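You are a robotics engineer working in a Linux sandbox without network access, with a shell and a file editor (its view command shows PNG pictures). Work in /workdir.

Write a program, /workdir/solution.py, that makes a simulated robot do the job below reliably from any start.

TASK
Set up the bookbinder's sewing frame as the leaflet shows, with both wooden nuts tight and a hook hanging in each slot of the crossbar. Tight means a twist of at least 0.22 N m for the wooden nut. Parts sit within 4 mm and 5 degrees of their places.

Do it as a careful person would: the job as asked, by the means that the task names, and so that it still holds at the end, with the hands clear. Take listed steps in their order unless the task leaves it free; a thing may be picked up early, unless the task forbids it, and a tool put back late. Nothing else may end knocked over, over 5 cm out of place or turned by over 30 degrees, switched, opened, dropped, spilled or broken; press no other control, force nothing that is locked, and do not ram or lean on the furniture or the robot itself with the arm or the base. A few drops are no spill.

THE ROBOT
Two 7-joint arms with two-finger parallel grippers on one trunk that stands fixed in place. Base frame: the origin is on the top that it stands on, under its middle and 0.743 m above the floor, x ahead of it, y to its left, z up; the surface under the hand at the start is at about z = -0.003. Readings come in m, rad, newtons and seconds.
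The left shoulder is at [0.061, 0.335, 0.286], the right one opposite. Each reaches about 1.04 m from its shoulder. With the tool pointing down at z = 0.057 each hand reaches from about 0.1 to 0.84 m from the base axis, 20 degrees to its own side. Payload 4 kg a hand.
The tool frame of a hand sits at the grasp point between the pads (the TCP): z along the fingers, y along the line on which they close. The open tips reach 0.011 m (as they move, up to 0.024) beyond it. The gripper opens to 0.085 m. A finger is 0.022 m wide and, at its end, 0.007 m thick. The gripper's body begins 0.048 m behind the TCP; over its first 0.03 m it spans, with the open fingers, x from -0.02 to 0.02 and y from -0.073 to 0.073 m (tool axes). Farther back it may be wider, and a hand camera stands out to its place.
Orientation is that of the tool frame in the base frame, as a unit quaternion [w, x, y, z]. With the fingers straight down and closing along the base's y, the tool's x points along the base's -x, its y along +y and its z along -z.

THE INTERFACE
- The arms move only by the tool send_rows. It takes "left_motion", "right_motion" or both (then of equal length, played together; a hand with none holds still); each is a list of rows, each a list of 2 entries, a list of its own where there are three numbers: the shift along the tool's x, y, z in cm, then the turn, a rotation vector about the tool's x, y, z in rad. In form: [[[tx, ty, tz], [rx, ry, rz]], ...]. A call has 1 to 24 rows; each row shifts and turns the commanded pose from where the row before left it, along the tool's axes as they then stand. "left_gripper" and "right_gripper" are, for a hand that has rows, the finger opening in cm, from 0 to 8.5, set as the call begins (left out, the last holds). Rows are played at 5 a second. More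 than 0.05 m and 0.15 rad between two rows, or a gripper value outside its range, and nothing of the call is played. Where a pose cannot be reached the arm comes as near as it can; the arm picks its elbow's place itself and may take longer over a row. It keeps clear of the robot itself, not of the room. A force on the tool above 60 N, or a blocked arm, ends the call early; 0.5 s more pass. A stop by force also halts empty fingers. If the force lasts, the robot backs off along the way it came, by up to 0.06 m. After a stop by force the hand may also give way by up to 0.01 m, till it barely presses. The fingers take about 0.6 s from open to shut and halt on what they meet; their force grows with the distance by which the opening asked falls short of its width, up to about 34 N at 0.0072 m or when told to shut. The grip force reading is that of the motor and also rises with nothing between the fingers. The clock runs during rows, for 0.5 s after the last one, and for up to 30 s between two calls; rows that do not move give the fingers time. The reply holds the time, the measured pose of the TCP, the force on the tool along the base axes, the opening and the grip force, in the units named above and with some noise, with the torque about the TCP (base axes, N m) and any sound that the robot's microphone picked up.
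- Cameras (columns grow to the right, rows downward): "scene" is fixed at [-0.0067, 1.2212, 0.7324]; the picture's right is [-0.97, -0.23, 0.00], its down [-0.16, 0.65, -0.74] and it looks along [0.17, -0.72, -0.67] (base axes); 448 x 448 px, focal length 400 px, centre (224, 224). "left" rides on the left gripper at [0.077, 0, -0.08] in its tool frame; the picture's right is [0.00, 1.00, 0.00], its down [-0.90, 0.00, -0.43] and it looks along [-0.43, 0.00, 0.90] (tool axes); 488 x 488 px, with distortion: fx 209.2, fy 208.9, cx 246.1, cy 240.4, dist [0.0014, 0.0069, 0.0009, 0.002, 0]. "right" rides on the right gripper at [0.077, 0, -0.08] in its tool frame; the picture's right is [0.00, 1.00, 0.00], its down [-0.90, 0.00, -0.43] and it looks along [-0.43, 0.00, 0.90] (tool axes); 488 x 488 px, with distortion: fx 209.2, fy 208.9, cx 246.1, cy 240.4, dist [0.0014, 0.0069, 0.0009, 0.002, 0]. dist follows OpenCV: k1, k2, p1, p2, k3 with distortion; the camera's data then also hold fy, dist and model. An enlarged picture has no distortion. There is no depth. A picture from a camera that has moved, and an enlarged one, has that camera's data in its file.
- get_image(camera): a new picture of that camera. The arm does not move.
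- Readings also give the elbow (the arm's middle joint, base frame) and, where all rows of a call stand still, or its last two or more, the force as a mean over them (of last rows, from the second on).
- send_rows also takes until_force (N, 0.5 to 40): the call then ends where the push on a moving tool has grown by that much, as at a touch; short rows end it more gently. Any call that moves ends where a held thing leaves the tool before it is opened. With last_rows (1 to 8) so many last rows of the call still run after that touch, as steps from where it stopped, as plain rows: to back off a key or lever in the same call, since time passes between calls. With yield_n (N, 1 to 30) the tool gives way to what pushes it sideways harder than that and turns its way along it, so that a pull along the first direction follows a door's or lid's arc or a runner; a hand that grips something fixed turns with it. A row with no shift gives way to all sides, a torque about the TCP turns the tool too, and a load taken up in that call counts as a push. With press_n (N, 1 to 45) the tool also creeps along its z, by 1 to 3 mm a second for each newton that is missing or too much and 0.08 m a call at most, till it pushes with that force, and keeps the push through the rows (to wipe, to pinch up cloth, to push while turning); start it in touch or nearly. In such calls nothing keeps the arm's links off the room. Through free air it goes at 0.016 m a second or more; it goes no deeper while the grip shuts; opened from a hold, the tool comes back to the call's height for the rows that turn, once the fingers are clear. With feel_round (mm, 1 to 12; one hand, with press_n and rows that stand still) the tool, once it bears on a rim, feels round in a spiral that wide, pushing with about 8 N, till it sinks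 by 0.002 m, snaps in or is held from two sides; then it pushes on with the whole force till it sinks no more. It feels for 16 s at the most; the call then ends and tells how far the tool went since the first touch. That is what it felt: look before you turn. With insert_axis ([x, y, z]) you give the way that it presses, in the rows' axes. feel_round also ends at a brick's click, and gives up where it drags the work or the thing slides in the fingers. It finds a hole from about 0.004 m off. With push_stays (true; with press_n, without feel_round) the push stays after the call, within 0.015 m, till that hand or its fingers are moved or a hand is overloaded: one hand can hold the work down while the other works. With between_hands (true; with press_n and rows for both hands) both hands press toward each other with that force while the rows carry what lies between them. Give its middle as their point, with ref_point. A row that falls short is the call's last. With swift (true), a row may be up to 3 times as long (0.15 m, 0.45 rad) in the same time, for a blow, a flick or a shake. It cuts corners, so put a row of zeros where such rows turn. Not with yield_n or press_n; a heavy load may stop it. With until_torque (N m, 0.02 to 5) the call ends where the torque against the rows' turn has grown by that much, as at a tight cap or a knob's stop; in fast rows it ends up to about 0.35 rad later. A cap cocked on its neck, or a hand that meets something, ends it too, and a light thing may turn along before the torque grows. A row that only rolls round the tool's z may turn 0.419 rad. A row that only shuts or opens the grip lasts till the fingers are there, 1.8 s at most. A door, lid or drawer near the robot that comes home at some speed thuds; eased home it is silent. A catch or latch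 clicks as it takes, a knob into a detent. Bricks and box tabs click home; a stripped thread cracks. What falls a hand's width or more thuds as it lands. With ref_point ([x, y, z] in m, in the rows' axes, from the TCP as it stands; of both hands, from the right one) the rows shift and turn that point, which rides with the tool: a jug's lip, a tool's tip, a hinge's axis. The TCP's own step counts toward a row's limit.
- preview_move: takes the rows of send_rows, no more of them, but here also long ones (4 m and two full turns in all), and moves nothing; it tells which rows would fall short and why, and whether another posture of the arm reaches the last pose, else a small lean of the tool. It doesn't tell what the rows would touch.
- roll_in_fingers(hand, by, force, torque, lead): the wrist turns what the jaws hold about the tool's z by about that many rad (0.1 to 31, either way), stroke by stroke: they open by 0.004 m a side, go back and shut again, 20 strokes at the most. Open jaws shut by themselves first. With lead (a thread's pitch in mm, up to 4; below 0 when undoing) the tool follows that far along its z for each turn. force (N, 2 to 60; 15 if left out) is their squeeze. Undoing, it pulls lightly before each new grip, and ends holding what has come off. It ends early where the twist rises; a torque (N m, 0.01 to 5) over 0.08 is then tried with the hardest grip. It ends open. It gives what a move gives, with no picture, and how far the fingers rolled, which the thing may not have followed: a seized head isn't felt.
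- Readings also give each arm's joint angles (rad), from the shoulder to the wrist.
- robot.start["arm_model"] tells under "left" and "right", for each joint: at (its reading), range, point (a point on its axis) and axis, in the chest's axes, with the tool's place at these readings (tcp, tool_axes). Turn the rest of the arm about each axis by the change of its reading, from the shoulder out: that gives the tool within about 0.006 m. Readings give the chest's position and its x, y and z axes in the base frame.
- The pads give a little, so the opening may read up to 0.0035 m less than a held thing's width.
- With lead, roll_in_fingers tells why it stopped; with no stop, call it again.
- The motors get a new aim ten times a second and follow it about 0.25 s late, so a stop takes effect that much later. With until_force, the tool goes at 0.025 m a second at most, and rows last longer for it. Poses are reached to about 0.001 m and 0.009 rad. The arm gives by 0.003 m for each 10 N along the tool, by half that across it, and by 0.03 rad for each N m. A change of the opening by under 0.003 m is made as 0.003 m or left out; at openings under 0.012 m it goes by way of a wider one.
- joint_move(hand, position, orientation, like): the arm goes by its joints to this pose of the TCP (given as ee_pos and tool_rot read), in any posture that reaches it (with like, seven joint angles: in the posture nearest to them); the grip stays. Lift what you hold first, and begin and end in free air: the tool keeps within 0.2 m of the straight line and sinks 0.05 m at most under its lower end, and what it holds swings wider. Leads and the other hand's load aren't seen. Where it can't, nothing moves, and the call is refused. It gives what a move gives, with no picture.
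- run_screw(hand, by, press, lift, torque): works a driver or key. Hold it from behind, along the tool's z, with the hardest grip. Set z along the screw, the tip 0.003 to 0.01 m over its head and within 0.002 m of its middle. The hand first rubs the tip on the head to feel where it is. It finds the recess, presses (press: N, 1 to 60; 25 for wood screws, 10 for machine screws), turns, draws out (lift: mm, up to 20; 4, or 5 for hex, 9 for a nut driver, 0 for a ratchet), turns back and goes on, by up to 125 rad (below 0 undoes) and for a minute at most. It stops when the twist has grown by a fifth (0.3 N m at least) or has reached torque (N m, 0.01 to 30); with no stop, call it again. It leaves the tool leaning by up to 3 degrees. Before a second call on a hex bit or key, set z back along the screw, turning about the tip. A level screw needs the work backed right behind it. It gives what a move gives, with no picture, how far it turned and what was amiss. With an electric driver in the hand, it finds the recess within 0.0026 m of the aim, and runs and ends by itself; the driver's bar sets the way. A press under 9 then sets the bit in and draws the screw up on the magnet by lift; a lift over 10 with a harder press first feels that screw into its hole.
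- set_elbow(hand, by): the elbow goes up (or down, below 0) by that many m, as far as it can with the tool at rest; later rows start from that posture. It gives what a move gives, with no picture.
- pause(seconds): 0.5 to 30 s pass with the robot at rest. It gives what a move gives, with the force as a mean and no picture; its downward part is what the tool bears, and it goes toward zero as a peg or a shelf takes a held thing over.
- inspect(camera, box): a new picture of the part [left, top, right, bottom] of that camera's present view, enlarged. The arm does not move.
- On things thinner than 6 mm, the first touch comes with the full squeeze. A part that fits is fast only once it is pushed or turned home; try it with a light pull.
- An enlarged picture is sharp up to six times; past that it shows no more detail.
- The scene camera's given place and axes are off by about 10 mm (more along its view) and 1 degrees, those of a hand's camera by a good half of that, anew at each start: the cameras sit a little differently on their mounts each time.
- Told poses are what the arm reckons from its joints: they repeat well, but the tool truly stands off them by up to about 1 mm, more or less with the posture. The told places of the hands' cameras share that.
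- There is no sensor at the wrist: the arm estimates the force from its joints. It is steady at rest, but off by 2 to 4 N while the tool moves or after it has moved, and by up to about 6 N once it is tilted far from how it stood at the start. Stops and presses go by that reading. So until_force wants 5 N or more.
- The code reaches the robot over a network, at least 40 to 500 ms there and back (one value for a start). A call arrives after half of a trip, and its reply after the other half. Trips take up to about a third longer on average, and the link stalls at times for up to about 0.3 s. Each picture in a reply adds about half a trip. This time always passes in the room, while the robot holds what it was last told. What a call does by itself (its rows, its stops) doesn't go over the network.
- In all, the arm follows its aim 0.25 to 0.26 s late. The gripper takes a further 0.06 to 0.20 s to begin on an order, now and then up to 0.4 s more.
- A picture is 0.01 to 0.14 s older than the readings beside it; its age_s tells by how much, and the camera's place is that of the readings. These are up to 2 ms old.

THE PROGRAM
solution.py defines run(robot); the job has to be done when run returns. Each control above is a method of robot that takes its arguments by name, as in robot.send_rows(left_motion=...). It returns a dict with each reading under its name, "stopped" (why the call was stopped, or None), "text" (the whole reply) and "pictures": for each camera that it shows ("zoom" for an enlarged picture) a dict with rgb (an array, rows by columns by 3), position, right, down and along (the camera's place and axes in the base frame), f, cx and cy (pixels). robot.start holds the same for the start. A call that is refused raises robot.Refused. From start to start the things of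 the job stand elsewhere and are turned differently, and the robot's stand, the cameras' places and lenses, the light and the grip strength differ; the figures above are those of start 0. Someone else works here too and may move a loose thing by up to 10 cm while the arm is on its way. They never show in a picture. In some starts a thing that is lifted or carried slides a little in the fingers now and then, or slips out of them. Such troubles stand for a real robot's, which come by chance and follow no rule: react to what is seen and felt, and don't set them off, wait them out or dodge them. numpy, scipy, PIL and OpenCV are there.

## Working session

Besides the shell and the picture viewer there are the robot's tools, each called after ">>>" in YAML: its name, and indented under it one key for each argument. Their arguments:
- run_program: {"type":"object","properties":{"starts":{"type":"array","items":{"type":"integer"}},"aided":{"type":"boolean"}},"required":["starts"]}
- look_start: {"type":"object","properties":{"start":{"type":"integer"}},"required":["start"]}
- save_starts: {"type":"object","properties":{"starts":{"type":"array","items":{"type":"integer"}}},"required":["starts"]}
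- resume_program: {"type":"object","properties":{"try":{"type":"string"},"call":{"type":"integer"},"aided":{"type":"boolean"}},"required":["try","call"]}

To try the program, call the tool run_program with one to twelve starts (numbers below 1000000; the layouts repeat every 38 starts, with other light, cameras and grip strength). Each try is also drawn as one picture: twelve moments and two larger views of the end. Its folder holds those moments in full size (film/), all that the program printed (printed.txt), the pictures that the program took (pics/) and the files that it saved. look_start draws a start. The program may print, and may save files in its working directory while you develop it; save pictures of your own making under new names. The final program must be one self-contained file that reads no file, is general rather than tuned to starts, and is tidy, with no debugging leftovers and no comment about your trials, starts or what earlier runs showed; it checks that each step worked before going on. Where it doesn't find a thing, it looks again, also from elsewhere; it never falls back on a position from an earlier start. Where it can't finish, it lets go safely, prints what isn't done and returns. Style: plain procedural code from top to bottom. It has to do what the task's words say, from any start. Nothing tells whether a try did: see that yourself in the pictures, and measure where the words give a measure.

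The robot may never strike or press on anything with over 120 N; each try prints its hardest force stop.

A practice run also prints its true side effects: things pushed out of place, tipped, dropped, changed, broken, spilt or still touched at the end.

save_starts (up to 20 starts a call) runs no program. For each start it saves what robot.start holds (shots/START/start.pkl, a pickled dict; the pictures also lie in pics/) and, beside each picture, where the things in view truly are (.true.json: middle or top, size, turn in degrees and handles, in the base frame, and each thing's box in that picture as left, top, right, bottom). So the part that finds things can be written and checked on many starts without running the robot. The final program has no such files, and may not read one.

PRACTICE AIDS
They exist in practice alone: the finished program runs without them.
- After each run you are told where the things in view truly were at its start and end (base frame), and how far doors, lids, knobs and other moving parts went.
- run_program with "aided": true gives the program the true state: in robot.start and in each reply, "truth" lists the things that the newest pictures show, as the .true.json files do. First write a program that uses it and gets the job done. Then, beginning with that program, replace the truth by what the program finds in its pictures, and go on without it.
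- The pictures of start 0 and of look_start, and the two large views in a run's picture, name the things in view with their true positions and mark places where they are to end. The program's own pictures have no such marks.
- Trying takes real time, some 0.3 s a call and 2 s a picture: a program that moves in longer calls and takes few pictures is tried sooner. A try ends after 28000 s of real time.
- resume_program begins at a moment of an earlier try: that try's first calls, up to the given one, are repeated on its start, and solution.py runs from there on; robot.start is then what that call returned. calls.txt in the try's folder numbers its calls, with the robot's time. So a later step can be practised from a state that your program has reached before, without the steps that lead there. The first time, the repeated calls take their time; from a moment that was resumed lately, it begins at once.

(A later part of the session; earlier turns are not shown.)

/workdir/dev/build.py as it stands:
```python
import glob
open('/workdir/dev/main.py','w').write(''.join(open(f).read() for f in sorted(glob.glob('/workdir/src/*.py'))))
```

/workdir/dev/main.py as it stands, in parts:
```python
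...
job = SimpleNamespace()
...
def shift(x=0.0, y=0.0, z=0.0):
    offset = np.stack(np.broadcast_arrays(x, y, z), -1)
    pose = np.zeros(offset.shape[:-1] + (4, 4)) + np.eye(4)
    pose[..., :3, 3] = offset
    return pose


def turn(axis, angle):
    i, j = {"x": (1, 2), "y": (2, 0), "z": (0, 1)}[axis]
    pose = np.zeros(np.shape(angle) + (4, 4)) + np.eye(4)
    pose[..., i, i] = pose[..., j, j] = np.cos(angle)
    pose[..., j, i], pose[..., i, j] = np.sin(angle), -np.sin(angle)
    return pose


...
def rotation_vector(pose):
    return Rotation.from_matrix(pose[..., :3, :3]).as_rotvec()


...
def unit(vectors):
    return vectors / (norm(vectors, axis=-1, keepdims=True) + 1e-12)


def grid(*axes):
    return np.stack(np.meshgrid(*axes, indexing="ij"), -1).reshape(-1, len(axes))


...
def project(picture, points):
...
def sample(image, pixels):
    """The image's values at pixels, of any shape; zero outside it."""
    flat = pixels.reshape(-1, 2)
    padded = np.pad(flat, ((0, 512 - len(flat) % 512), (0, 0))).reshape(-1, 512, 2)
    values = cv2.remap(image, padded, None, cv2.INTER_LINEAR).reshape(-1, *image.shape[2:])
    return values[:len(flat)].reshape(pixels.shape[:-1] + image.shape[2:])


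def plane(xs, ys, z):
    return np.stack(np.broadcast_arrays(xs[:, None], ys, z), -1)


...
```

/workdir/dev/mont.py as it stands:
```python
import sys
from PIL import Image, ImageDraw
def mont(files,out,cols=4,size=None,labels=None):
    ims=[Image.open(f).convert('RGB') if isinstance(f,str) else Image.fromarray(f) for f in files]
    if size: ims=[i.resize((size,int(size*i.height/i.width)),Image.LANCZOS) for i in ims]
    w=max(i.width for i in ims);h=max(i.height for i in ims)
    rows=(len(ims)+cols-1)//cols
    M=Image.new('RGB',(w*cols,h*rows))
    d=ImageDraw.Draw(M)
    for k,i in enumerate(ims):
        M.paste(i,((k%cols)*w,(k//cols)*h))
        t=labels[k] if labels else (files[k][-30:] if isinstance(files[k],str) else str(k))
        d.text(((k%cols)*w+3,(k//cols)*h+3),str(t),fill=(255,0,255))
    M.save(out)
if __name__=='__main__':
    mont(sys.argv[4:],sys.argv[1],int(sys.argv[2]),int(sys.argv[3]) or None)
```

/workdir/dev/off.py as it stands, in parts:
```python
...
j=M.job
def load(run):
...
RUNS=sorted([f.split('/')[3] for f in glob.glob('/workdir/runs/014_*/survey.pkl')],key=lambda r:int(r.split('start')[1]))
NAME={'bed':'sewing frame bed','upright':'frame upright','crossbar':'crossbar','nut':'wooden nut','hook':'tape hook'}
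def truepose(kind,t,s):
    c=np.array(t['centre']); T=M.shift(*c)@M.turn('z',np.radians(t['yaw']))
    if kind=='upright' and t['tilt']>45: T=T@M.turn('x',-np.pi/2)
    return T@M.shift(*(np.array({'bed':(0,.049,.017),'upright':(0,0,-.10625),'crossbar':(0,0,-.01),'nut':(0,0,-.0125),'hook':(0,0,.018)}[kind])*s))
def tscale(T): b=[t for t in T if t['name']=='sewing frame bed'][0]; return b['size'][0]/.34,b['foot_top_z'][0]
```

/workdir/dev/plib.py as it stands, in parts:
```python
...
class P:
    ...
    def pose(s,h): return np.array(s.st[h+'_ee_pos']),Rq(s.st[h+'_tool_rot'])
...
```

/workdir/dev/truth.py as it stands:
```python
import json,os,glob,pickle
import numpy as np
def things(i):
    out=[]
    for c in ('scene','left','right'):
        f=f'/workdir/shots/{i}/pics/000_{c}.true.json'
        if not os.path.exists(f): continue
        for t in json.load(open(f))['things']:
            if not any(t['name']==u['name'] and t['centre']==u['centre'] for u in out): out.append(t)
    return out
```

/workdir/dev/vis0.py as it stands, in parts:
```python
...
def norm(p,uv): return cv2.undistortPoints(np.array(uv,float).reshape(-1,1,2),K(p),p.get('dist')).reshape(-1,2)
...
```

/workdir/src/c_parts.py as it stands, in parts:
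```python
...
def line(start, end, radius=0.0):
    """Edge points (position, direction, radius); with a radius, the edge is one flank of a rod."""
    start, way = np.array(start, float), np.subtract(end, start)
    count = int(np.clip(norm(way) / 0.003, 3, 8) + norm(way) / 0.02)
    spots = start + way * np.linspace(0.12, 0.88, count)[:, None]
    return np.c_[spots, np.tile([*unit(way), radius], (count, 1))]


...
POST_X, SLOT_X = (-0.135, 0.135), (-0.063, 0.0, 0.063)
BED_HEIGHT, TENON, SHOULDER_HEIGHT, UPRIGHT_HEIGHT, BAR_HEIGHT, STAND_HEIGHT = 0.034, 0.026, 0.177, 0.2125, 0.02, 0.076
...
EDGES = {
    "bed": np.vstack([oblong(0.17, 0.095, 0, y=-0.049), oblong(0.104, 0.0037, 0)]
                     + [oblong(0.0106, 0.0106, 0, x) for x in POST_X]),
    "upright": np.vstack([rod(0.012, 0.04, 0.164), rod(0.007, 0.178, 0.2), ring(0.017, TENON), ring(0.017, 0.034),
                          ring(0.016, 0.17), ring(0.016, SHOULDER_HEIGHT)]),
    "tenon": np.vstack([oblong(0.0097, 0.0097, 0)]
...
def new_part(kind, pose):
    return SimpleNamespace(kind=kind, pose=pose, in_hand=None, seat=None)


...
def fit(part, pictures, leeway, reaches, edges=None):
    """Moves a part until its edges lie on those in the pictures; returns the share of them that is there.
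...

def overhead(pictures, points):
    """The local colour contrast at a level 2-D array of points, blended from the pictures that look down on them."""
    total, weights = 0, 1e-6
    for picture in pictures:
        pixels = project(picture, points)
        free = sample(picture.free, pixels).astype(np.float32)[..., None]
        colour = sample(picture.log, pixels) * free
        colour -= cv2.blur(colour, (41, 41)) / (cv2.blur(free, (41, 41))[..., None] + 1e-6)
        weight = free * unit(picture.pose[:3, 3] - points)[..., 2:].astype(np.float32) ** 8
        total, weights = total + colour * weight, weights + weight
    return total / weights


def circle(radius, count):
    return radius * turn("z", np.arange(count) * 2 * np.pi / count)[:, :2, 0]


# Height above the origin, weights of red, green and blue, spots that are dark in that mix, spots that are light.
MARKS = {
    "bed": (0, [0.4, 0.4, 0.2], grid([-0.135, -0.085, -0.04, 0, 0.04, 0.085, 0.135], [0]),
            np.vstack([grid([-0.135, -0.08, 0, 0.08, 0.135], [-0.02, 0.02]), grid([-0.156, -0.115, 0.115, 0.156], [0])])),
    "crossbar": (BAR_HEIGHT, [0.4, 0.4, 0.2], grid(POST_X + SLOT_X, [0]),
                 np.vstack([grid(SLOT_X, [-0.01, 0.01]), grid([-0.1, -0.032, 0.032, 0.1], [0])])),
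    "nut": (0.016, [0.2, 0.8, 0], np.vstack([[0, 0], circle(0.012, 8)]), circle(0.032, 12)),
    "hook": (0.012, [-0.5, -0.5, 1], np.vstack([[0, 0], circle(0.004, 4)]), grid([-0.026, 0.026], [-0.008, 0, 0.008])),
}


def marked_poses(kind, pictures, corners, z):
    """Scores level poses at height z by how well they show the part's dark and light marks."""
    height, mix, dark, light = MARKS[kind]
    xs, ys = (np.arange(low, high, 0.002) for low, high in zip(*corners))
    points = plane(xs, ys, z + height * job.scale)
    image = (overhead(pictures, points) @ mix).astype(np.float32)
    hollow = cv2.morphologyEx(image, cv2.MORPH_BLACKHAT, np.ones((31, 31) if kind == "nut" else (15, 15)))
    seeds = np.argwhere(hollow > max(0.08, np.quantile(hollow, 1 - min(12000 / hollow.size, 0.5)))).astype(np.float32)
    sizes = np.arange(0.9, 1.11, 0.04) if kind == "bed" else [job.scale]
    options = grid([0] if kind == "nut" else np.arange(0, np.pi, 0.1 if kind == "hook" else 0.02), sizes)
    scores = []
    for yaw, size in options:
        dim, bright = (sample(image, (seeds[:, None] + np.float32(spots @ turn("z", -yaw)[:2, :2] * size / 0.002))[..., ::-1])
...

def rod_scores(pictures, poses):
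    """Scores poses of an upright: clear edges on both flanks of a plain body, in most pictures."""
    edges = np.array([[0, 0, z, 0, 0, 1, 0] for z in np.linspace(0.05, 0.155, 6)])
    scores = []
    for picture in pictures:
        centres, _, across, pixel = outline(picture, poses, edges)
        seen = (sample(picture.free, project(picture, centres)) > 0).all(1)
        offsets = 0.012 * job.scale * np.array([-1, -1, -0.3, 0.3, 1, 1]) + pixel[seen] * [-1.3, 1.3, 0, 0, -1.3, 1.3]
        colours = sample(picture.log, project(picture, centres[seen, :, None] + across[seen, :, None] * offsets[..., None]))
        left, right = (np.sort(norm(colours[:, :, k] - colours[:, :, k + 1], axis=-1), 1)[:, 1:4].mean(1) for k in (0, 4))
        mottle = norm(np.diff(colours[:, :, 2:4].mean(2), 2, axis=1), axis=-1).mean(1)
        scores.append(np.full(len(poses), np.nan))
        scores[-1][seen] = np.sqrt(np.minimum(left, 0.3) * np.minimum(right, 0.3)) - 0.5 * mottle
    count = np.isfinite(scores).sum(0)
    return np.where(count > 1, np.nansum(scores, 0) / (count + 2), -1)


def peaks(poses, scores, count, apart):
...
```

View /tmp/a.png

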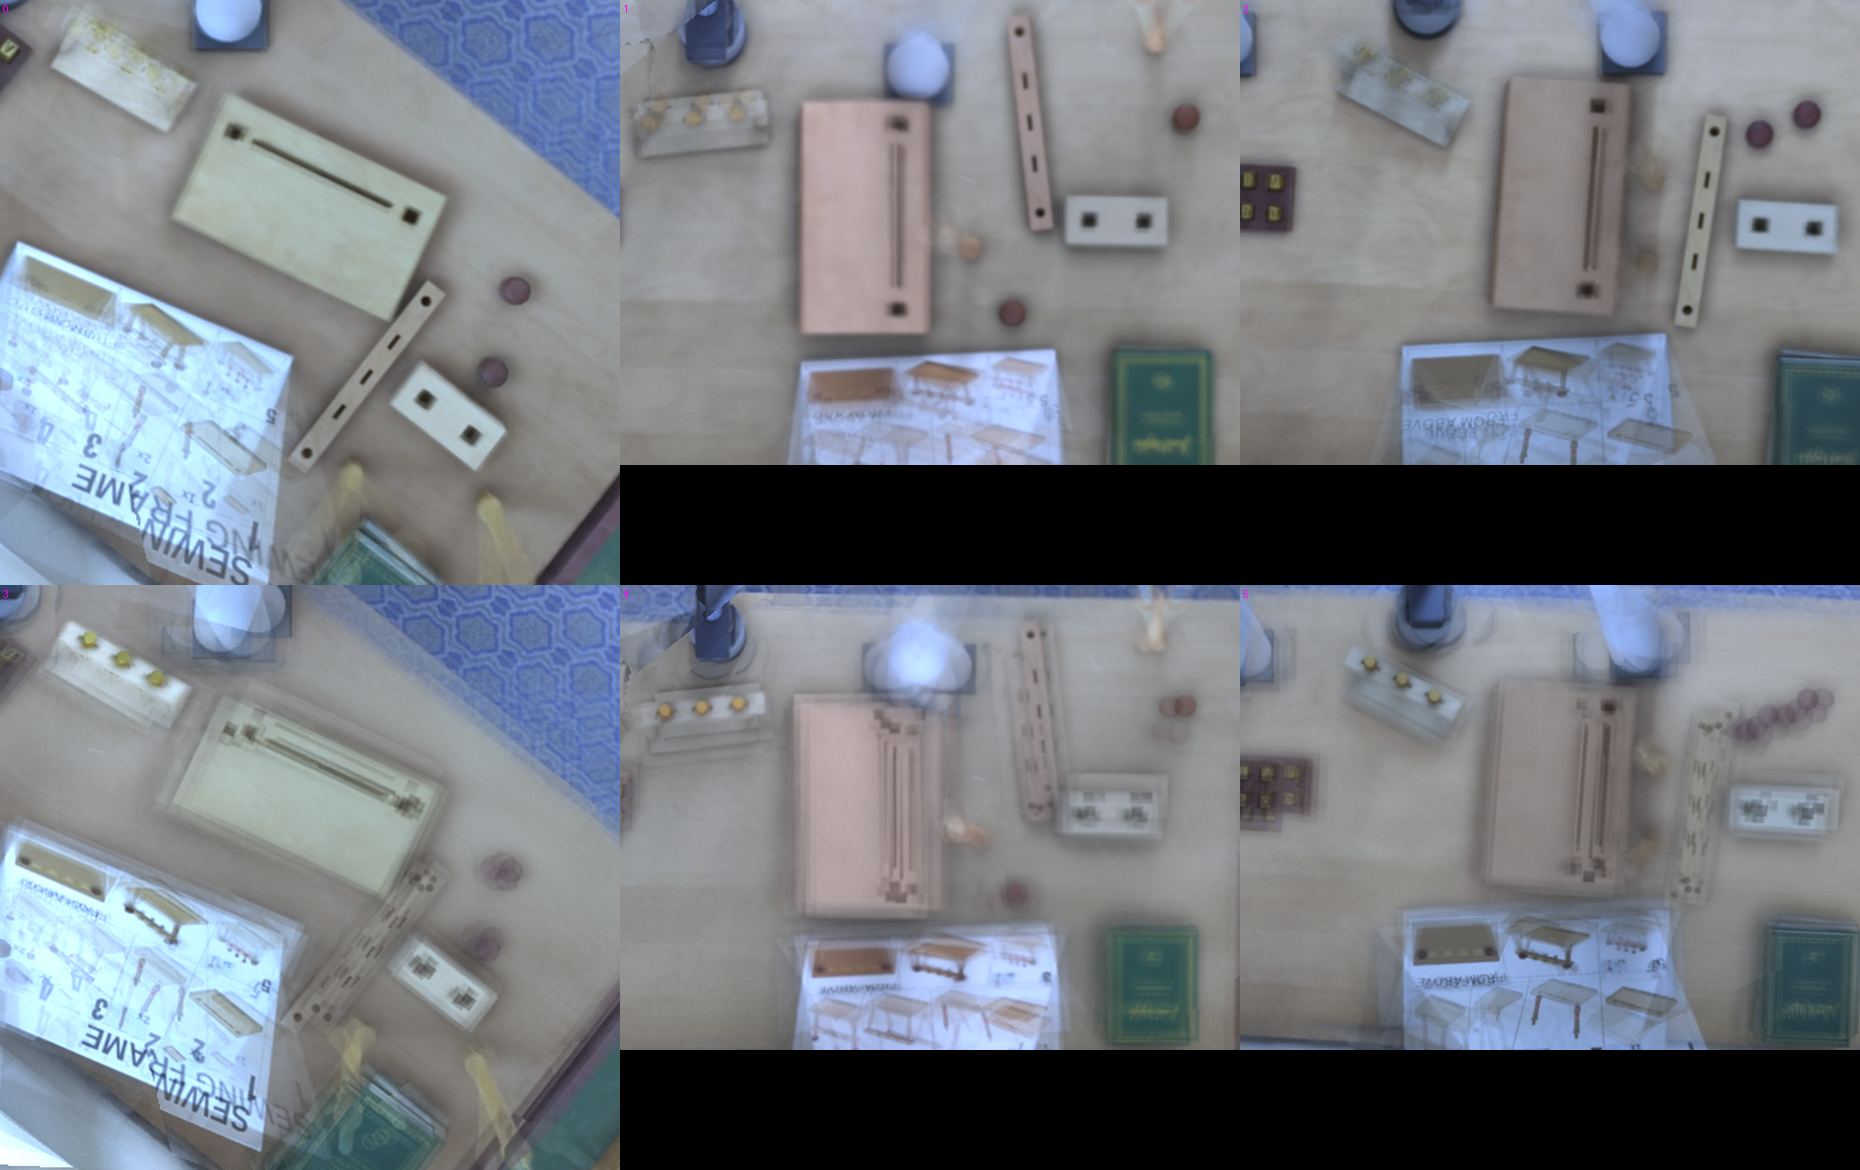

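```bash
cd /workdir/src && python - <<'E'
s=open('c_parts.py').read()
a=s.index('def overhead'); b=s.index('def rod_scores')
s=s[:a]+'''def overhead(pictures, points):
    """Log colours relative to the table at a level 2-D array of points, blended from the pictures above them."""
    ground = np.c_[job.ground.data, np.full(job.ground.n, job.table)]
    total, weights = 0, 1e-9
    for picture in pictures:
        pixels = project(picture, ground[norm(ground[:, :2] - picture.pose[:2, 3], axis=1) < 0.45])
        table = sample(picture.log, pixels)[sample(picture.free, pixels) > 0]
        if len(table):
            pixels = project(picture, points)
            weight = (sample(picture.free, pixels) * unit(picture.pose[:3, 3] - points)[..., 2] ** 12)[..., None]
            total, weights = total + (sample(picture.log, pixels) - np.median(table, 0)) * weight, weights + weight
    return total / weights


def circle(radius, count):
    return radius * turn("z", np.arange(count) * 2 * np.pi / count)[:, :2, 0]


# Height above the origin, weights of red, green and blue, spots that are dark in that mix, spots that are light.
MARKS = {
    "bed": (0, [0.4, 0.4, 0.2], grid([-0.135, -0.085, -0.04, 0, 0.04, 0.085, 0.135], [0]),
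            np.vstack([grid([-0.135, -0.08, 0, 0.08, 0.135], [-0.02, 0.02]), grid([-0.156, -0.115, 0.115, 0.156], [0])])),
    "crossbar": (BAR_HEIGHT, [0.4, 0.4, 0.2], grid(POST_X + SLOT_X, [0]),
                 np.vstack([grid(SLOT_X, [-0.01, 0.01]), grid([-0.1, -0.032, 0.032, 0.1], [0])])),
    "nut": (0.018, [-0.6, 1.4, 0], np.vstack([[0, 0], circle(0.013, 8)]), circle(0.031, 16)),
    "hook": (0.012, [-0.5, -0.5, 1], np.vstack([[0, 0], circle(0.005, 4)]), circle(0.018, 10)),
}


def marked_poses(kind, pictures, corners, z):
    """Level poses at height z, scored by how well they show the part's dark and light marks."""
    height, mix, dark, light = MARKS[kind]
    points = plane(*(np.arange(low, high, 0.002) for low, high in zip(*corners)), z + height * job.scale)
    image = (overhead(pictures, points) @ mix).astype(np.float32)
    smooth = cv2.GaussianBlur(image, (0, 0), 5 if kind == "nut" else 2.5)
    pits = np.argwhere((smooth == cv2.erode(smooth, np.ones((5, 5)))) & (smooth < cv2.blur(image, (31, 31)) - 0.06))
    seeds = (pits[:, None] + grid([-1, 0, 1], [-1, 0, 1])).reshape(-1, 2).astype(np.float32)
    yaws = np.arange(0, 2 * np.pi, 0.012) if kind in ("bed", "crossbar") else [0]
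    options = grid(yaws, np.arange(0.9, 1.11, 0.04) if kind == "bed" else [job.scale])
    scores = []
    for yaw, size in options:
        to_cells = turn("z", -yaw)[:2, :2] * size / 0.002
        dim, bright = (sample(image, (seeds[:, None] + np.float32((spots - dark[0]) @ to_cells))[..., ::-1])
                       for spots in (dark, light))
        scores.append(np.sort(bright, 1)[:, len(light) // 8] - dim.max(1))
    yaw, size = options[np.argmax(scores, 0)].T
    poses = shift(*(corners[0] + 0.002 * seeds).T, z) @ turn("z", yaw) @ shift(-dark[0, 0] * size)
    return poses, np.max(scores, 0)


'''+s[b:]
s=s.replace('''    "wire":''','''    "rail": np.vstack([line((-0.035, y, 0), (0.035, y, 0)) for y in (-0.017, 0.017)]),
    "wire":''')
open('c_parts.py','w').write(s)
E
cd ../dev; cat > t1.py <<'E'
from off import *
import copy
for r in RUNS[int(sys.argv[1])::2]:
    T=load(r); s,j.table=tscale(T)
    G=j.ground.data; corners=(G.min(0),G.max(0)); out=[]
    for kind,z,n in (('bed',.034,1),('crossbar',0,1),('nut',0,2),('hook',.076,3),('upright',0,2)):
        j.scale=1 if kind=='bed' else s; t=time.time()
        if kind=='upright':
            xy=M.grid(*[np.arange(a,b,.004) for a,b in zip(*corners)]); xy=xy[j.ground.query(xy)[0]<.05]; poses=M.shift(*xy.T,j.table); sc=M.rod_scores(j.pictures,poses)
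        else: poses,sc=M.marked_poses(kind,j.pictures,corners,j.table+z*j.scale)
        tr=[truepose(kind,t,s) for t in T if t['name']==NAME[kind]]
        o=[]
        for P,v in M.peaks(poses,sc,n+2*(n>1),.035):
            pics=sorted(j.pictures,key=lambda p:np.linalg.norm(p.pose[:2,3]-P[:2,3])); pics=[p for p in pics if M.sample(p.free,M.project(p,P[None,:3,3]))[0]][:8]
            best=(-1,)
            for yaw in {'bed':(0,np.pi),'hook':np.arange(0,3.1,.4)}.get(kind,(0,)):
                part=M.new_part(kind,P@M.turn('z',yaw)); j.scale=1 if kind=='bed' else s
                sup=M.fit(part,pics,np.array([.005,.005,.003,0,0,.15 if kind=='hook' else .03,.05*(kind=='bed')]),(.012,.006,.003) if kind=='bed' else (.006,.003),np.vstack([M.EDGES['hook'],M.EDGES['rail']]) if kind=='hook' else None)
                if sup>best[0]: best=(sup,part.pose,j.scale)
            q=min(tr,key=lambda q:np.linalg.norm(P[:2,3]-q[:2,3])); e=(best[1][:3,3]-q[:3,3])*1000; dy=(np.degrees(M.rotation_vector(np.linalg.inv(q)@best[1])[2])+90)%180-90
            o.append('%.2f/%.2f'%(v,best[0])+('[%.0f %.0f %.0f'%tuple(e)+(' %.0fd'%dy if kind in('bed','hook','crossbar') else '')+(' s%.3f'%(best[2]/s) if kind=='bed' else '')+']' if np.linalg.norm(e)<25 else ''))
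        out.append(kind+' '+' '.join(o)+' (%.0fs)'%(time.time()-t))
    print(r[4:],'\n   '.join([' | '.join(out[:3]),' | '.join(out[3:])]),flush=True)
E
python build.py; export OMP_NUM_THREADS=1; (timeout 570 python t1.py 0 >/tmp/0.txt 2>&1 &  sleep 2; timeout 570 python t1.py 1 >/tmp/1.txt 2>&1; wait); cat /tmp/0.txt /tmp/1.txt
```

```text
start2 bed 1.18/1.00[-0 -1 -1 1d s0.998] (8s) | crossbar 1.20/1.00[0 -0 -2 -0d] (2s) | nut 0.47/0.82[-0 -1 -1] 0.34/0.55 0.30/0.64[-1 -0 -2] 0.26/0.31 (2s)
   hook 0.40/0.74[-1 1 -4 0d] 0.39/0.84[-1 -0 -1 0d] 0.33/0.75[-1 0 -4 0d] 0.19/0.52 0.18/0.47 (3s) | upright 0.19/0.81[0 -0 -1] 0.13/0.88[0 -0 0] 0.13/0.46 0.09/0.35 (5s)
start4 bed 1.12/0.99[1 -1 -1 0d s1.000] (8s) | crossbar 1.06/0.95[1 2 1 0d] (2s) | nut 0.54/0.75[-0 1 -1] 0.37/0.83[0 1 -1] 0.16/0.26 0.10/0.29 (1s)
   hook 0.39/0.77[1 -1 1 -1d] 0.38/0.66[-0 0 -5 1d] 0.37/0.50 0.36/0.72[2 -0 1 2d] 0.21/0.50 (3s) | upright 0.17/0.87[-1 0 2] 0.17/0.90[-1 0 1] 0.08/0.39 0.08/0.53[0 2 18] (4s)
start7 bed 0.78/0.70[11 1 0 0d s0.934] (9s) | crossbar 0.76/0.96[-1 -1 -0 0d] (3s) | nut 0.52/0.78[-1 -1 -4] 0.51/0.76[-0 -1 1] 0.39/0.71 0.37/0.57 (2s)
   hook 0.43/0.70[-0 -1 2 -1d] 0.42/0.74[-0 0 -1 -0d] 0.42/0.69[-1 -1 -1 -1d] 0.17/0.47 0.16/0.65 (4s) | upright 0.18/0.79[1 -1 0] 0.14/0.45 0.12/0.40 0.12/0.50 (8s)
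start13 bed 1.08/1.00[1 -1 -0 0d s0.995] (7s) | crossbar 1.28/0.98[1 -0 -3 0d] (2s) | nut 0.61/0.78[1 -1 -2] 0.56/0.52 0.46/0.51 0.41/0.77[1 0 -2] (2s)
   hook 0.43/0.79[0 -0 1 0d] 0.43/0.80[1 1 0 0d] 0.39/0.78[1 -1 -0 0d] 0.15/0.40 0.14/0.34 (3s) | upright 0.11/0.68[0 0 0] 0.07/0.33 0.07/0.38 0.07/0.29 (7s)
start17 bed 1.05/0.99[-0 1 -2 0d s0.998] (7s) | crossbar 1.26/0.96[-0 -0 -1 -0d] (2s) | nut 0.48/0.65[0 1 -3] 0.34/0.82[1 0 -2] 0.28/0.47 0.26/0.39 (2s)
   hook 0.47/0.78[-1 0 -2 -0d] 0.46/0.83[-0 0 -2 -0d] 0.44/0.85[-0 1 -4 -1d] 0.19/0.43 0.19/0.37 (3s) | upright 0.15/0.83[1 0 -1] 0.11/0.82[0 1 -0] 0.09/0.24 0.08/0.17 (6s)
start26 bed 0.95/0.64[-22 1 2 -0d s0.997] (7s) | crossbar 1.17/0.98[-1 -1 -1 0d] (2s) | nut 0.70/0.76[-1 -1 -0] 0.68/0.74[-0 -1 0] 0.39/0.60 0.35/0.64 (2s)
   hook 0.30/0.78[-2 -0 -1 -1d] 0.30/0.75[-0 -0 1 0d] 0.26/0.48 0.25/0.47 0.25/0.79[-1 1 -1 1d] (3s) | upright 0.16/0.83[-1 -1 -3] 0.15/0.75[-1 0 -0] 0.11/0.46 0.09/0.50 (5s)
start3 bed 1.13/0.97[-1 -1 -1 -0d s0.996] (9s) | crossbar 1.12/0.98[0 -0 -2 -0d] (3s) | nut 0.53/0.78[-1 -1 -2] 0.42/0.81[-0 -0 -1] 0.20/0.40 0.14/0.38 (2s)
   hook 0.55/0.64[1 0 -3 0d] 0.53/0.61[-0 0 -4 1d] 0.50/0.66[0 0 -4 1d] 0.27/0.57 0.23/0.55 (3s) | upright 0.22/0.84[-0 -0 -1] 0.20/0.86[-1 -1 -1] 0.11/0.49 0.10/0.43 (5s)
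start5 bed 1.27/0.97[0 0 -1 -0d s0.999] (10s) | crossbar 1.19/0.99[1 0 -2 -0d] (3s) | nut 0.39/0.73[1 1 -1] 0.35/0.49 0.12/0.30 0.10/0.49 (2s)
   hook 0.48/0.70[2 1 -1 -0d] 0.48/0.64[2 1 -1 0d] 0.44/0.67[0 0 -1 -1d] 0.18/0.29 0.15/0.48 (3s) | upright 0.19/0.85[1 -0 -0] 0.15/0.89[1 0 -0] 0.11/0.40 0.10/0.39 (5s)
start8 bed 1.01/0.98[1 -1 -0 -0d s0.999] (6s) | crossbar 1.39/0.97[0 -1 -1 0d] (2s) | nut 0.52/0.73[-0 -0 0] 0.40/0.57 0.34/0.80[2 -1 -3] 0.19/0.36 (1s)
   hook 0.40/0.78[-0 0 -4 0d] 0.39/0.81[0 0 -3 0d] 0.37/0.83[0 -0 -4 -1d] 0.20/0.50 0.19/0.45 (3s) | upright 0.15/0.88[1 -1 -1] 0.13/0.86[1 0 -1] 0.08/0.37 0.08/0.44 (5s)
start14 bed 1.04/0.99[-0 -1 -0 -0d s0.998] (8s) | crossbar 0.83/0.98[1 -0 -2 0d] (2s) | nut 0.49/0.74[1 -0 -4] 0.47/0.78[0 -0 -2] 0.31/0.71 0.16/0.29 (1s)
   hook 0.48/0.76[-2 0 -4 0d] 0.44/0.75[-1 1 -2 -0d] 0.42/0.83[-2 1 -2 0d] 0.26/0.30 0.24/0.65 (3s) | upright 0.19/0.87[2 -2 -1] 0.15/0.47 0.12/0.83[0 -1 -1] 0.10/0.45 (4s)
start24 bed 1.17/1.00[0 0 -2 -0d s0.997] (7s) | crossbar 0.98/0.98[0 0 -3 -0d] (2s) | nut 0.50/0.75[0 2 -5] 0.41/0.78[1 -0 -5] 0.17/0.47 0.13/0.52 (1s)
   hook 0.38/0.72[-1 1 -3 1d] 0.38/0.71[-1 0 -2 1d] 0.37/0.72[-1 -0 -0 0d] 0.11/0.39 0.08/0.47 (3s) | upright 0.14/0.86[1 -0 -2] 0.14/0.83[2 0 -2] 0.09/0.29 0.09/0.24 (5s)
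start36 bed 1.20/0.97[-0 1 -1 0d s0.997] (8s) | crossbar 1.06/0.95[-0 1 -2 0d] (2s) | nut 0.55/0.77[-1 1 -1] 0.41/0.78[0 1 -0] 0.23/0.47 0.13/0.39 (2s)
   hook 0.49/0.78[0 2 -3 0d] 0.48/0.79[-0 2 -4 0d] 0.46/0.77[1 1 -3 1d] 0.31/0.32 0.24/0.32 (3s) | upright 0.14/0.90[0 1 1] 0.13/0.44 0.10/0.38 0.10/0.39 (5s)
```

```bash
cd /workdir; ls; ls dev runs; wc -l src/*.py; cat src/a_base.py
```

```text
dev
pics
runs
shots
solution.py
src
start0
dev:
__pycache__
build.py
cal.py
kin.py
main.py
mont.py
off.py
plib.py
stereo.py
t1.py
t2.py
truth.py
vis0.py
vis1.py

runs:
002_start1
004_start4
005_start4
006_start4
007_start4
009_start8
010_start4
011_start23
012_start23
013_start0
013_start13
013_start2
013_start7
014_start13
014_start14
014_start17
014_start2
014_start24
014_start26
014_start3
014_start36
014_start4
014_start5
014_start7
014_start8
  266 src/a_base.py
  208 src/b_see.py
  222 src/c_parts.py
  696 total
"""Sets up the bookbinder's sewing frame: uprights, crossbar, nuts, hooks.

The hand cameras are calibrated and the table is mapped first. Each part is then found, measured
from close by, picked up, measured again in the hand, lowered onto its seat by feel and checked.
Lengths are in m and angles in rad; a pose is a 4 x 4 matrix, in the base frame unless said otherwise.
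"""
from types import SimpleNamespace

import cv2
import numpy as np
from numpy.linalg import inv, norm
from scipy.ndimage import correlate1d
from scipy.optimize import least_squares
from scipy.spatial import ConvexHull, cKDTree
from scipy.spatial.transform import Rotation

SIDE = {"left": 1, "right": -1}
OTHER = {"left": "right", "right": "left"}
SHOULDER = {hand: np.array([0.06, 0.33 * side, 0.2858]) for hand, side in SIDE.items()}
UPPER_ARM, FOREARM, WRIST = 0.4208, 0.3144, 0.3095
JOINT_LOW = np.array([-3.05, -2.19, -3.05, 0.2, -3.05, 0.1, -3.05])
JOINT_HIGH = np.array([3.05, 2.19, 3.05, 2.53, 3.05, 2.04, 3.05])
WIDE_OPEN = 0.085
SURVEY_HEIGHT = 0.42
VOXEL = 0.01
STILL = [[0, 0, 0], [0, 0, 0]]

job = SimpleNamespace()


class Trouble(Exception):
    """A step did not go as it should."""


# ---------------------------------------------------------------- poses

def shift(x=0.0, y=0.0, z=0.0):
    offset = np.stack(np.broadcast_arrays(x, y, z), -1)
    pose = np.zeros(offset.shape[:-1] + (4, 4)) + np.eye(4)
    pose[..., :3, 3] = offset
    return pose


def turn(axis, angle):
    i, j = {"x": (1, 2), "y": (2, 0), "z": (0, 1)}[axis]
    pose = np.zeros(np.shape(angle) + (4, 4)) + np.eye(4)
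    pose[..., i, i] = pose[..., j, j] = np.cos(angle)
    pose[..., j, i], pose[..., i, j] = np.sin(angle), -np.sin(angle)
    return pose


def motion(step):
    """The pose that shifts by step[:3] and turns by the rotation vector step[3:6]."""
    pose = shift(*step[:3])
    pose[:3, :3] = Rotation.from_rotvec(step[3:6]).as_matrix()
    return pose


def rotation_vector(pose):
    return Rotation.from_matrix(pose[..., :3, :3]).as_rotvec()


def downward(yaw=0.0, tilt=0.0):
    """Fingers down, leaning by tilt toward the camera's side."""
    return turn("z", yaw) @ turn("y", np.pi + tilt)


def apply(pose, points):
    return points @ np.swapaxes(pose[..., :3, :3], -1, -2) + pose[..., None, :3, 3]


def unit(vectors):
    return vectors / (norm(vectors, axis=-1, keepdims=True) + 1e-12)


def grid(*axes):
    return np.stack(np.meshgrid(*axes, indexing="ij"), -1).reshape(-1, len(axes))


# ---------------------------------------------------------------- the arms' shape

def links(hand, joints):
    """Elbow, wrist and tool pose at these joint angles."""
    side = SIDE[hand]
    a = np.moveaxis(joints * [-side, 1, side, 1, side, 1, side], -1, 0)
    elbow = shift(*SHOULDER[hand]) @ turn("z", a[0]) @ turn("y", a[1]) @ shift(z=UPPER_ARM)
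    wrist = elbow @ turn("z", a[2]) @ turn("y", a[3]) @ shift(z=FOREARM)
    tool = wrist @ turn("z", a[4]) @ turn("y", a[5]) @ turn("z", a[6] + np.pi) @ shift(z=WRIST)
    return elbow[..., :3, 3], wrist[..., :3, 3], tool


def posture(hand, tool):
    """Joint angles for a tool pose with the elbow up; out of reach gives a straight elbow."""
    wrist = tool[..., :3, 3] - WRIST * tool[..., :3, 2] - SHOULDER[hand]
    span = norm(wrist, axis=-1)
    azimuth = np.arctan2(wrist[..., 1], wrist[..., 0])
    bend = np.arccos(np.clip((span**2 - UPPER_ARM**2 - FOREARM**2) / (2 * UPPER_ARM * FOREARM), -1, 1))
    lean = np.arccos(wrist[..., 2] / span) - np.arctan2(FOREARM * np.sin(bend), UPPER_ARM + FOREARM * np.cos(bend))
    rest = turn("y", -lean - bend) @ turn("z", -azimuth) @ tool @ turn("z", np.pi)
    joints = np.stack([-azimuth, lean, 0 * lean, bend, np.arctan2(rest[..., 1, 2], rest[..., 0, 2]),
                       np.arccos(np.clip(rest[..., 2, 2], -1, 1)), np.arctan2(rest[..., 2, 1], -rest[..., 2, 0])], -1)
    side = SIDE[hand]
    return joints * [side, 1, 1, 1, side, 1, side]


def station(hand, azimuth, radius, height, roll, tilt=0.0):
    """A tool pose in polar terms about the arm's base; azimuth and roll count toward the arm's own side."""
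    side = SIDE[hand]
    return (shift(*SHOULDER[hand][:2]) @ turn("z", side * azimuth) @ shift(radius, 0, height)
            @ downward(np.pi + side * roll, tilt))


def polar(hand, tool):
    x, y = tool[:2, 3] - SHOULDER[hand][:2]
    return SIDE[hand] * np.arctan2(y, x), np.hypot(x, y)


def finger_balls(opening):
    """Balls (x, y, z, radius) that fill the fingers and the palm, in the tool frame."""
    half, tip = opening / 2, np.interp(opening, [0, 0.04, 0.06, WIDE_OPEN], [0.024, 0.0225, 0.019, 0.011])
    finger = np.array([[0, half + 0.005, tip - 0.009, 0.011], [0, half + 0.008, tip - 0.026, 0.014],
                       [0, half + 0.012, tip - 0.047, 0.019], [0, 0.038 + 0.3 * half, -0.06, 0.022],
                       [0, 0.033, -0.082, 0.027]])
    return np.vstack([finger, finger * [1, -1, 1, 1], [0, 0, -0.077, 0.029]])


HAND_BALLS = np.array([[0.083, 0, -0.092, 0.026], [0.05, 0, -0.105, 0.026], [-0.046, 0, -0.105, 0.028],
                       [0.058, 0.025, -0.155, 0.028], [0.058, -0.025, -0.155, 0.028], [0, 0, -0.11, 0.042],
                       [0, 0, -0.16, 0.046], [0, 0, -0.21, 0.046], [0, 0, -0.26, 0.046], [0, 0, -0.31, 0.058]])
TRUNK_BALLS = np.array([[*SHOULDER[hand][:2], z, 0.05] for hand in SIDE for z in (0.03, 0.08, 0.13, 0.18, 0.23)]
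                       + [[*SHOULDER[hand], 0.065] for hand in SIDE]
                       + [[0, 0, 0.02, 0.055], [0.05, 0, 0.1, 0.035], [-0.05, 0, 0.1, 0.035]]
                       + [[0, 0, z, 0.035] for z in np.arange(0.1, 1.0, 0.05)])


def moved(pose, balls):
    centres = apply(pose, balls[:, :3])
    return np.concatenate([centres, np.broadcast_to(balls[:, 3:], centres.shape[:-1] + (1,))], -1)


def arm_balls(hand, joints, opening, load=np.zeros((0, 4))):
    """Balls that fill the hand, its load (given in the tool frame) and the arm."""
    elbow, wrist, tool = links(hand, joints)
    centres = np.stack([SHOULDER[hand] + (elbow - SHOULDER[hand]) * t for t in (0.4, 0.6, 0.8, 1.0)]
                       + [elbow + (wrist - elbow) * t for t in (0.25, 0.5, 0.75)], -2)
    arm = np.concatenate([centres, np.full(centres.shape[:-1] + (1,), 0.055)], -1)
    return np.concatenate([moved(tool, np.vstack([finger_balls(opening), HAND_BALLS, load])), arm], -2)


# ---------------------------------------------------------------- moving

def joints_now(hand):
    return np.array(job.reading[hand + "_joint angles"])


def tool_now(hand):
    w, x, y, z = job.reading[hand + "_tool_rot"]
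    return motion([*job.reading[hand + "_ee_pos"], *Rotation.from_quat([x, y, z, w]).as_rotvec()])


def opening_now(hand):
    return float(np.clip(job.reading[hand + "_grip_width"], 0, WIDE_OPEN))


def play(hand, rows, **options):
    """Plays rows; tells whether the call ended early."""
    job.reading = job.robot.send_rows(**{hand + "_motion": rows}, **options)
    if job.reading["stopped"]:
        job.aim[hand] = tool_now(hand)
    return bool(job.reading["stopped"])


def slide(hand, goal, step=0.025, **options):
    """Moves the tool straight to goal; tells whether it was stopped on the way."""
    start = job.aim[hand]
    way, spin = goal[:3, 3] - start[:3, 3], rotation_vector(inv(start) @ goal)
    count = int(max(norm(way) / step, norm(spin) / 0.12)) + 1
    rows = [[(100 * way / count @ (start @ motion([0, 0, 0, *spin * k / count]))[:3, :3]).tolist(),
             (spin / count).tolist()] for k in range(count)]
    job.aim[hand] = goal
    return any(play(hand, rows[k:k + 24], **options) for k in range(0, count, 24))


def set_grip(hand, opening):
    play(hand, [STILL], **{hand + "_gripper": 100 * min(opening, WIDE_OPEN)})


def swing(hand, goal):
    """One move by the joints into the elbow-up posture at goal."""
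    x, y, z, w = Rotation.from_matrix(goal[:3, :3]).as_quat()
    try:
        job.reading = job.robot.joint_move(hand=hand, position=goal[:3, 3].tolist(), orientation=[w, x, y, z],
                                           like=posture(hand, goal).tolist())
    except job.robot.Refused as refusal:
        raise Trouble(f"the {hand} arm refused a move: {refusal}")
    job.aim[hand] = tool_now(hand) if job.reading["stopped"] else goal
    if job.reading["stopped"]:
        raise Trouble(f"the {hand} arm was stopped: {job.reading['stopped']}")


def crowding(hand, joints, opening, margin, load=np.zeros((0, 4)), skip=(), both_arms=True):
    """A cost for coming within margin of anything or near a joint's limit; infinite where it would touch."""
    slack = np.minimum(joints - JOINT_LOW, JOINT_HIGH - joints)
    cost = np.where(slack.min(-1) > 0, (np.maximum(1 - slack / 0.25, 0) ** 2).sum(-1), np.inf)
    possible = np.isfinite(cost)
    balls = arm_balls(hand, joints[possible], opening, load)
    centres, radii = balls[..., :3], balls[..., 3]
    others = [TRUNK_BALLS] + [part_balls(part) for part in job.parts if not any(part is other for other in skip)]
    if both_arms:
        others.append(arm_balls(OTHER[hand], joints_now(OTHER[hand]), opening_now(OTHER[hand])))
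    distance = job.obstacles.query(centres, distance_upper_bound=margin + 0.06)[0]
    for group in others:
        for radius in np.unique(group[:, 3]):
            tree = cKDTree(group[group[:, 3] == radius, :3])
            distance = np.minimum(distance, tree.query(centres, distance_upper_bound=margin + 0.13)[0] - radius)
    walls = -(centres[..., :2] @ job.room[:, :2].T + job.room[:, 2]).max(-1)
    gaps = np.minimum(np.minimum(distance, walls), centres[..., 2] - job.table + 0.004) - radii
    cost[possible] += np.where(gaps.min(-1) > -0.004, (np.maximum(1 - gaps / margin, 0) ** 3).sum(-1), np.inf)
    return cost


def find_way(hand, goal):
    """Postures to pass on the way to goal, at most two, and the goal's own; None if no way is free."""
    def exits(tool):
        azimuth, radius = polar(hand, tool)
        outward = turn("z", SIDE[hand] * azimuth)[:3, 0]
        steps = [outward * (r - radius) + [0, 0, z - tool[2, 3]]
                 for r in (radius, 0.28, 0.42, 0.55) for z in (tool[2, 3], tool[2, 3] + 0.07, 0.33, 0.42, 0.5)]
        return posture(hand, shift(*np.transpose(steps)) @ tool)

    def leg_cost(first, last):
        first, last = np.broadcast_arrays(first, last)
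        path = first[..., None, :] + (last - first)[..., None, :] * np.linspace(0.04, 1, 25)[:, None]
        length = norm(np.diff(links(hand, path)[2][..., :3, 3], axis=-2), axis=-1).sum(-1)
        crowd = crowding(hand, path, opening_now(hand), 0.09, load_balls(hand), skip=[job.held[hand]]).mean(-1)
        return np.where(np.abs(last - first).max(-1) < 1e-6, 0, 0.2 + length + 8 * crowd * (length + 0.05))

    starts, ends = exits(job.aim[hand]), exits(goal)
    cost = leg_cost(starts[0], starts)[:, None] + leg_cost(starts[:, None], ends) + leg_cost(ends, ends[0])
    i, j = np.unravel_index(cost.argmin(), cost.shape)
    return [starts[0], starts[i], ends[j], ends[0]] if np.isfinite(cost[i, j]) else None


def travel(hand, goal):
    way = find_way(hand, goal)
    if way is None:
        raise Trouble(f"the {hand} arm finds no free way")
    for first, last in zip(way, way[1:]):
        change = np.abs(last - first)
        if change.max() > 1e-6:
            for joints in np.linspace(first, last, 2 + int(change[:6].max() / 1.1))[1:]:
                swing(hand, links(hand, joints)[2])


def park(hand):
    """Takes the arm high up and as far to its own side as the room allows."""
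    options = grid(np.arange(-0.3, 1.7, 0.15), [0.3, 0.45])
    poses = station(hand, *options.T, SURVEY_HEIGHT, np.clip(-joints_now(hand)[6], -2.4, 2.4))
    cost = crowding(hand, posture(hand, poses), opening_now(hand), 0.09) - options @ [1, 1]
    if norm(poses[cost.argmin(), :3, 3] - job.aim[hand][:3, 3]) > 0.1:
        travel(hand, poses[cost.argmin()])


def load_balls(hand):
    part = job.held[hand]
    return np.zeros((0, 4)) if part is None else moved(part.in_hand @ inv(part.pose), part_balls(part))
```

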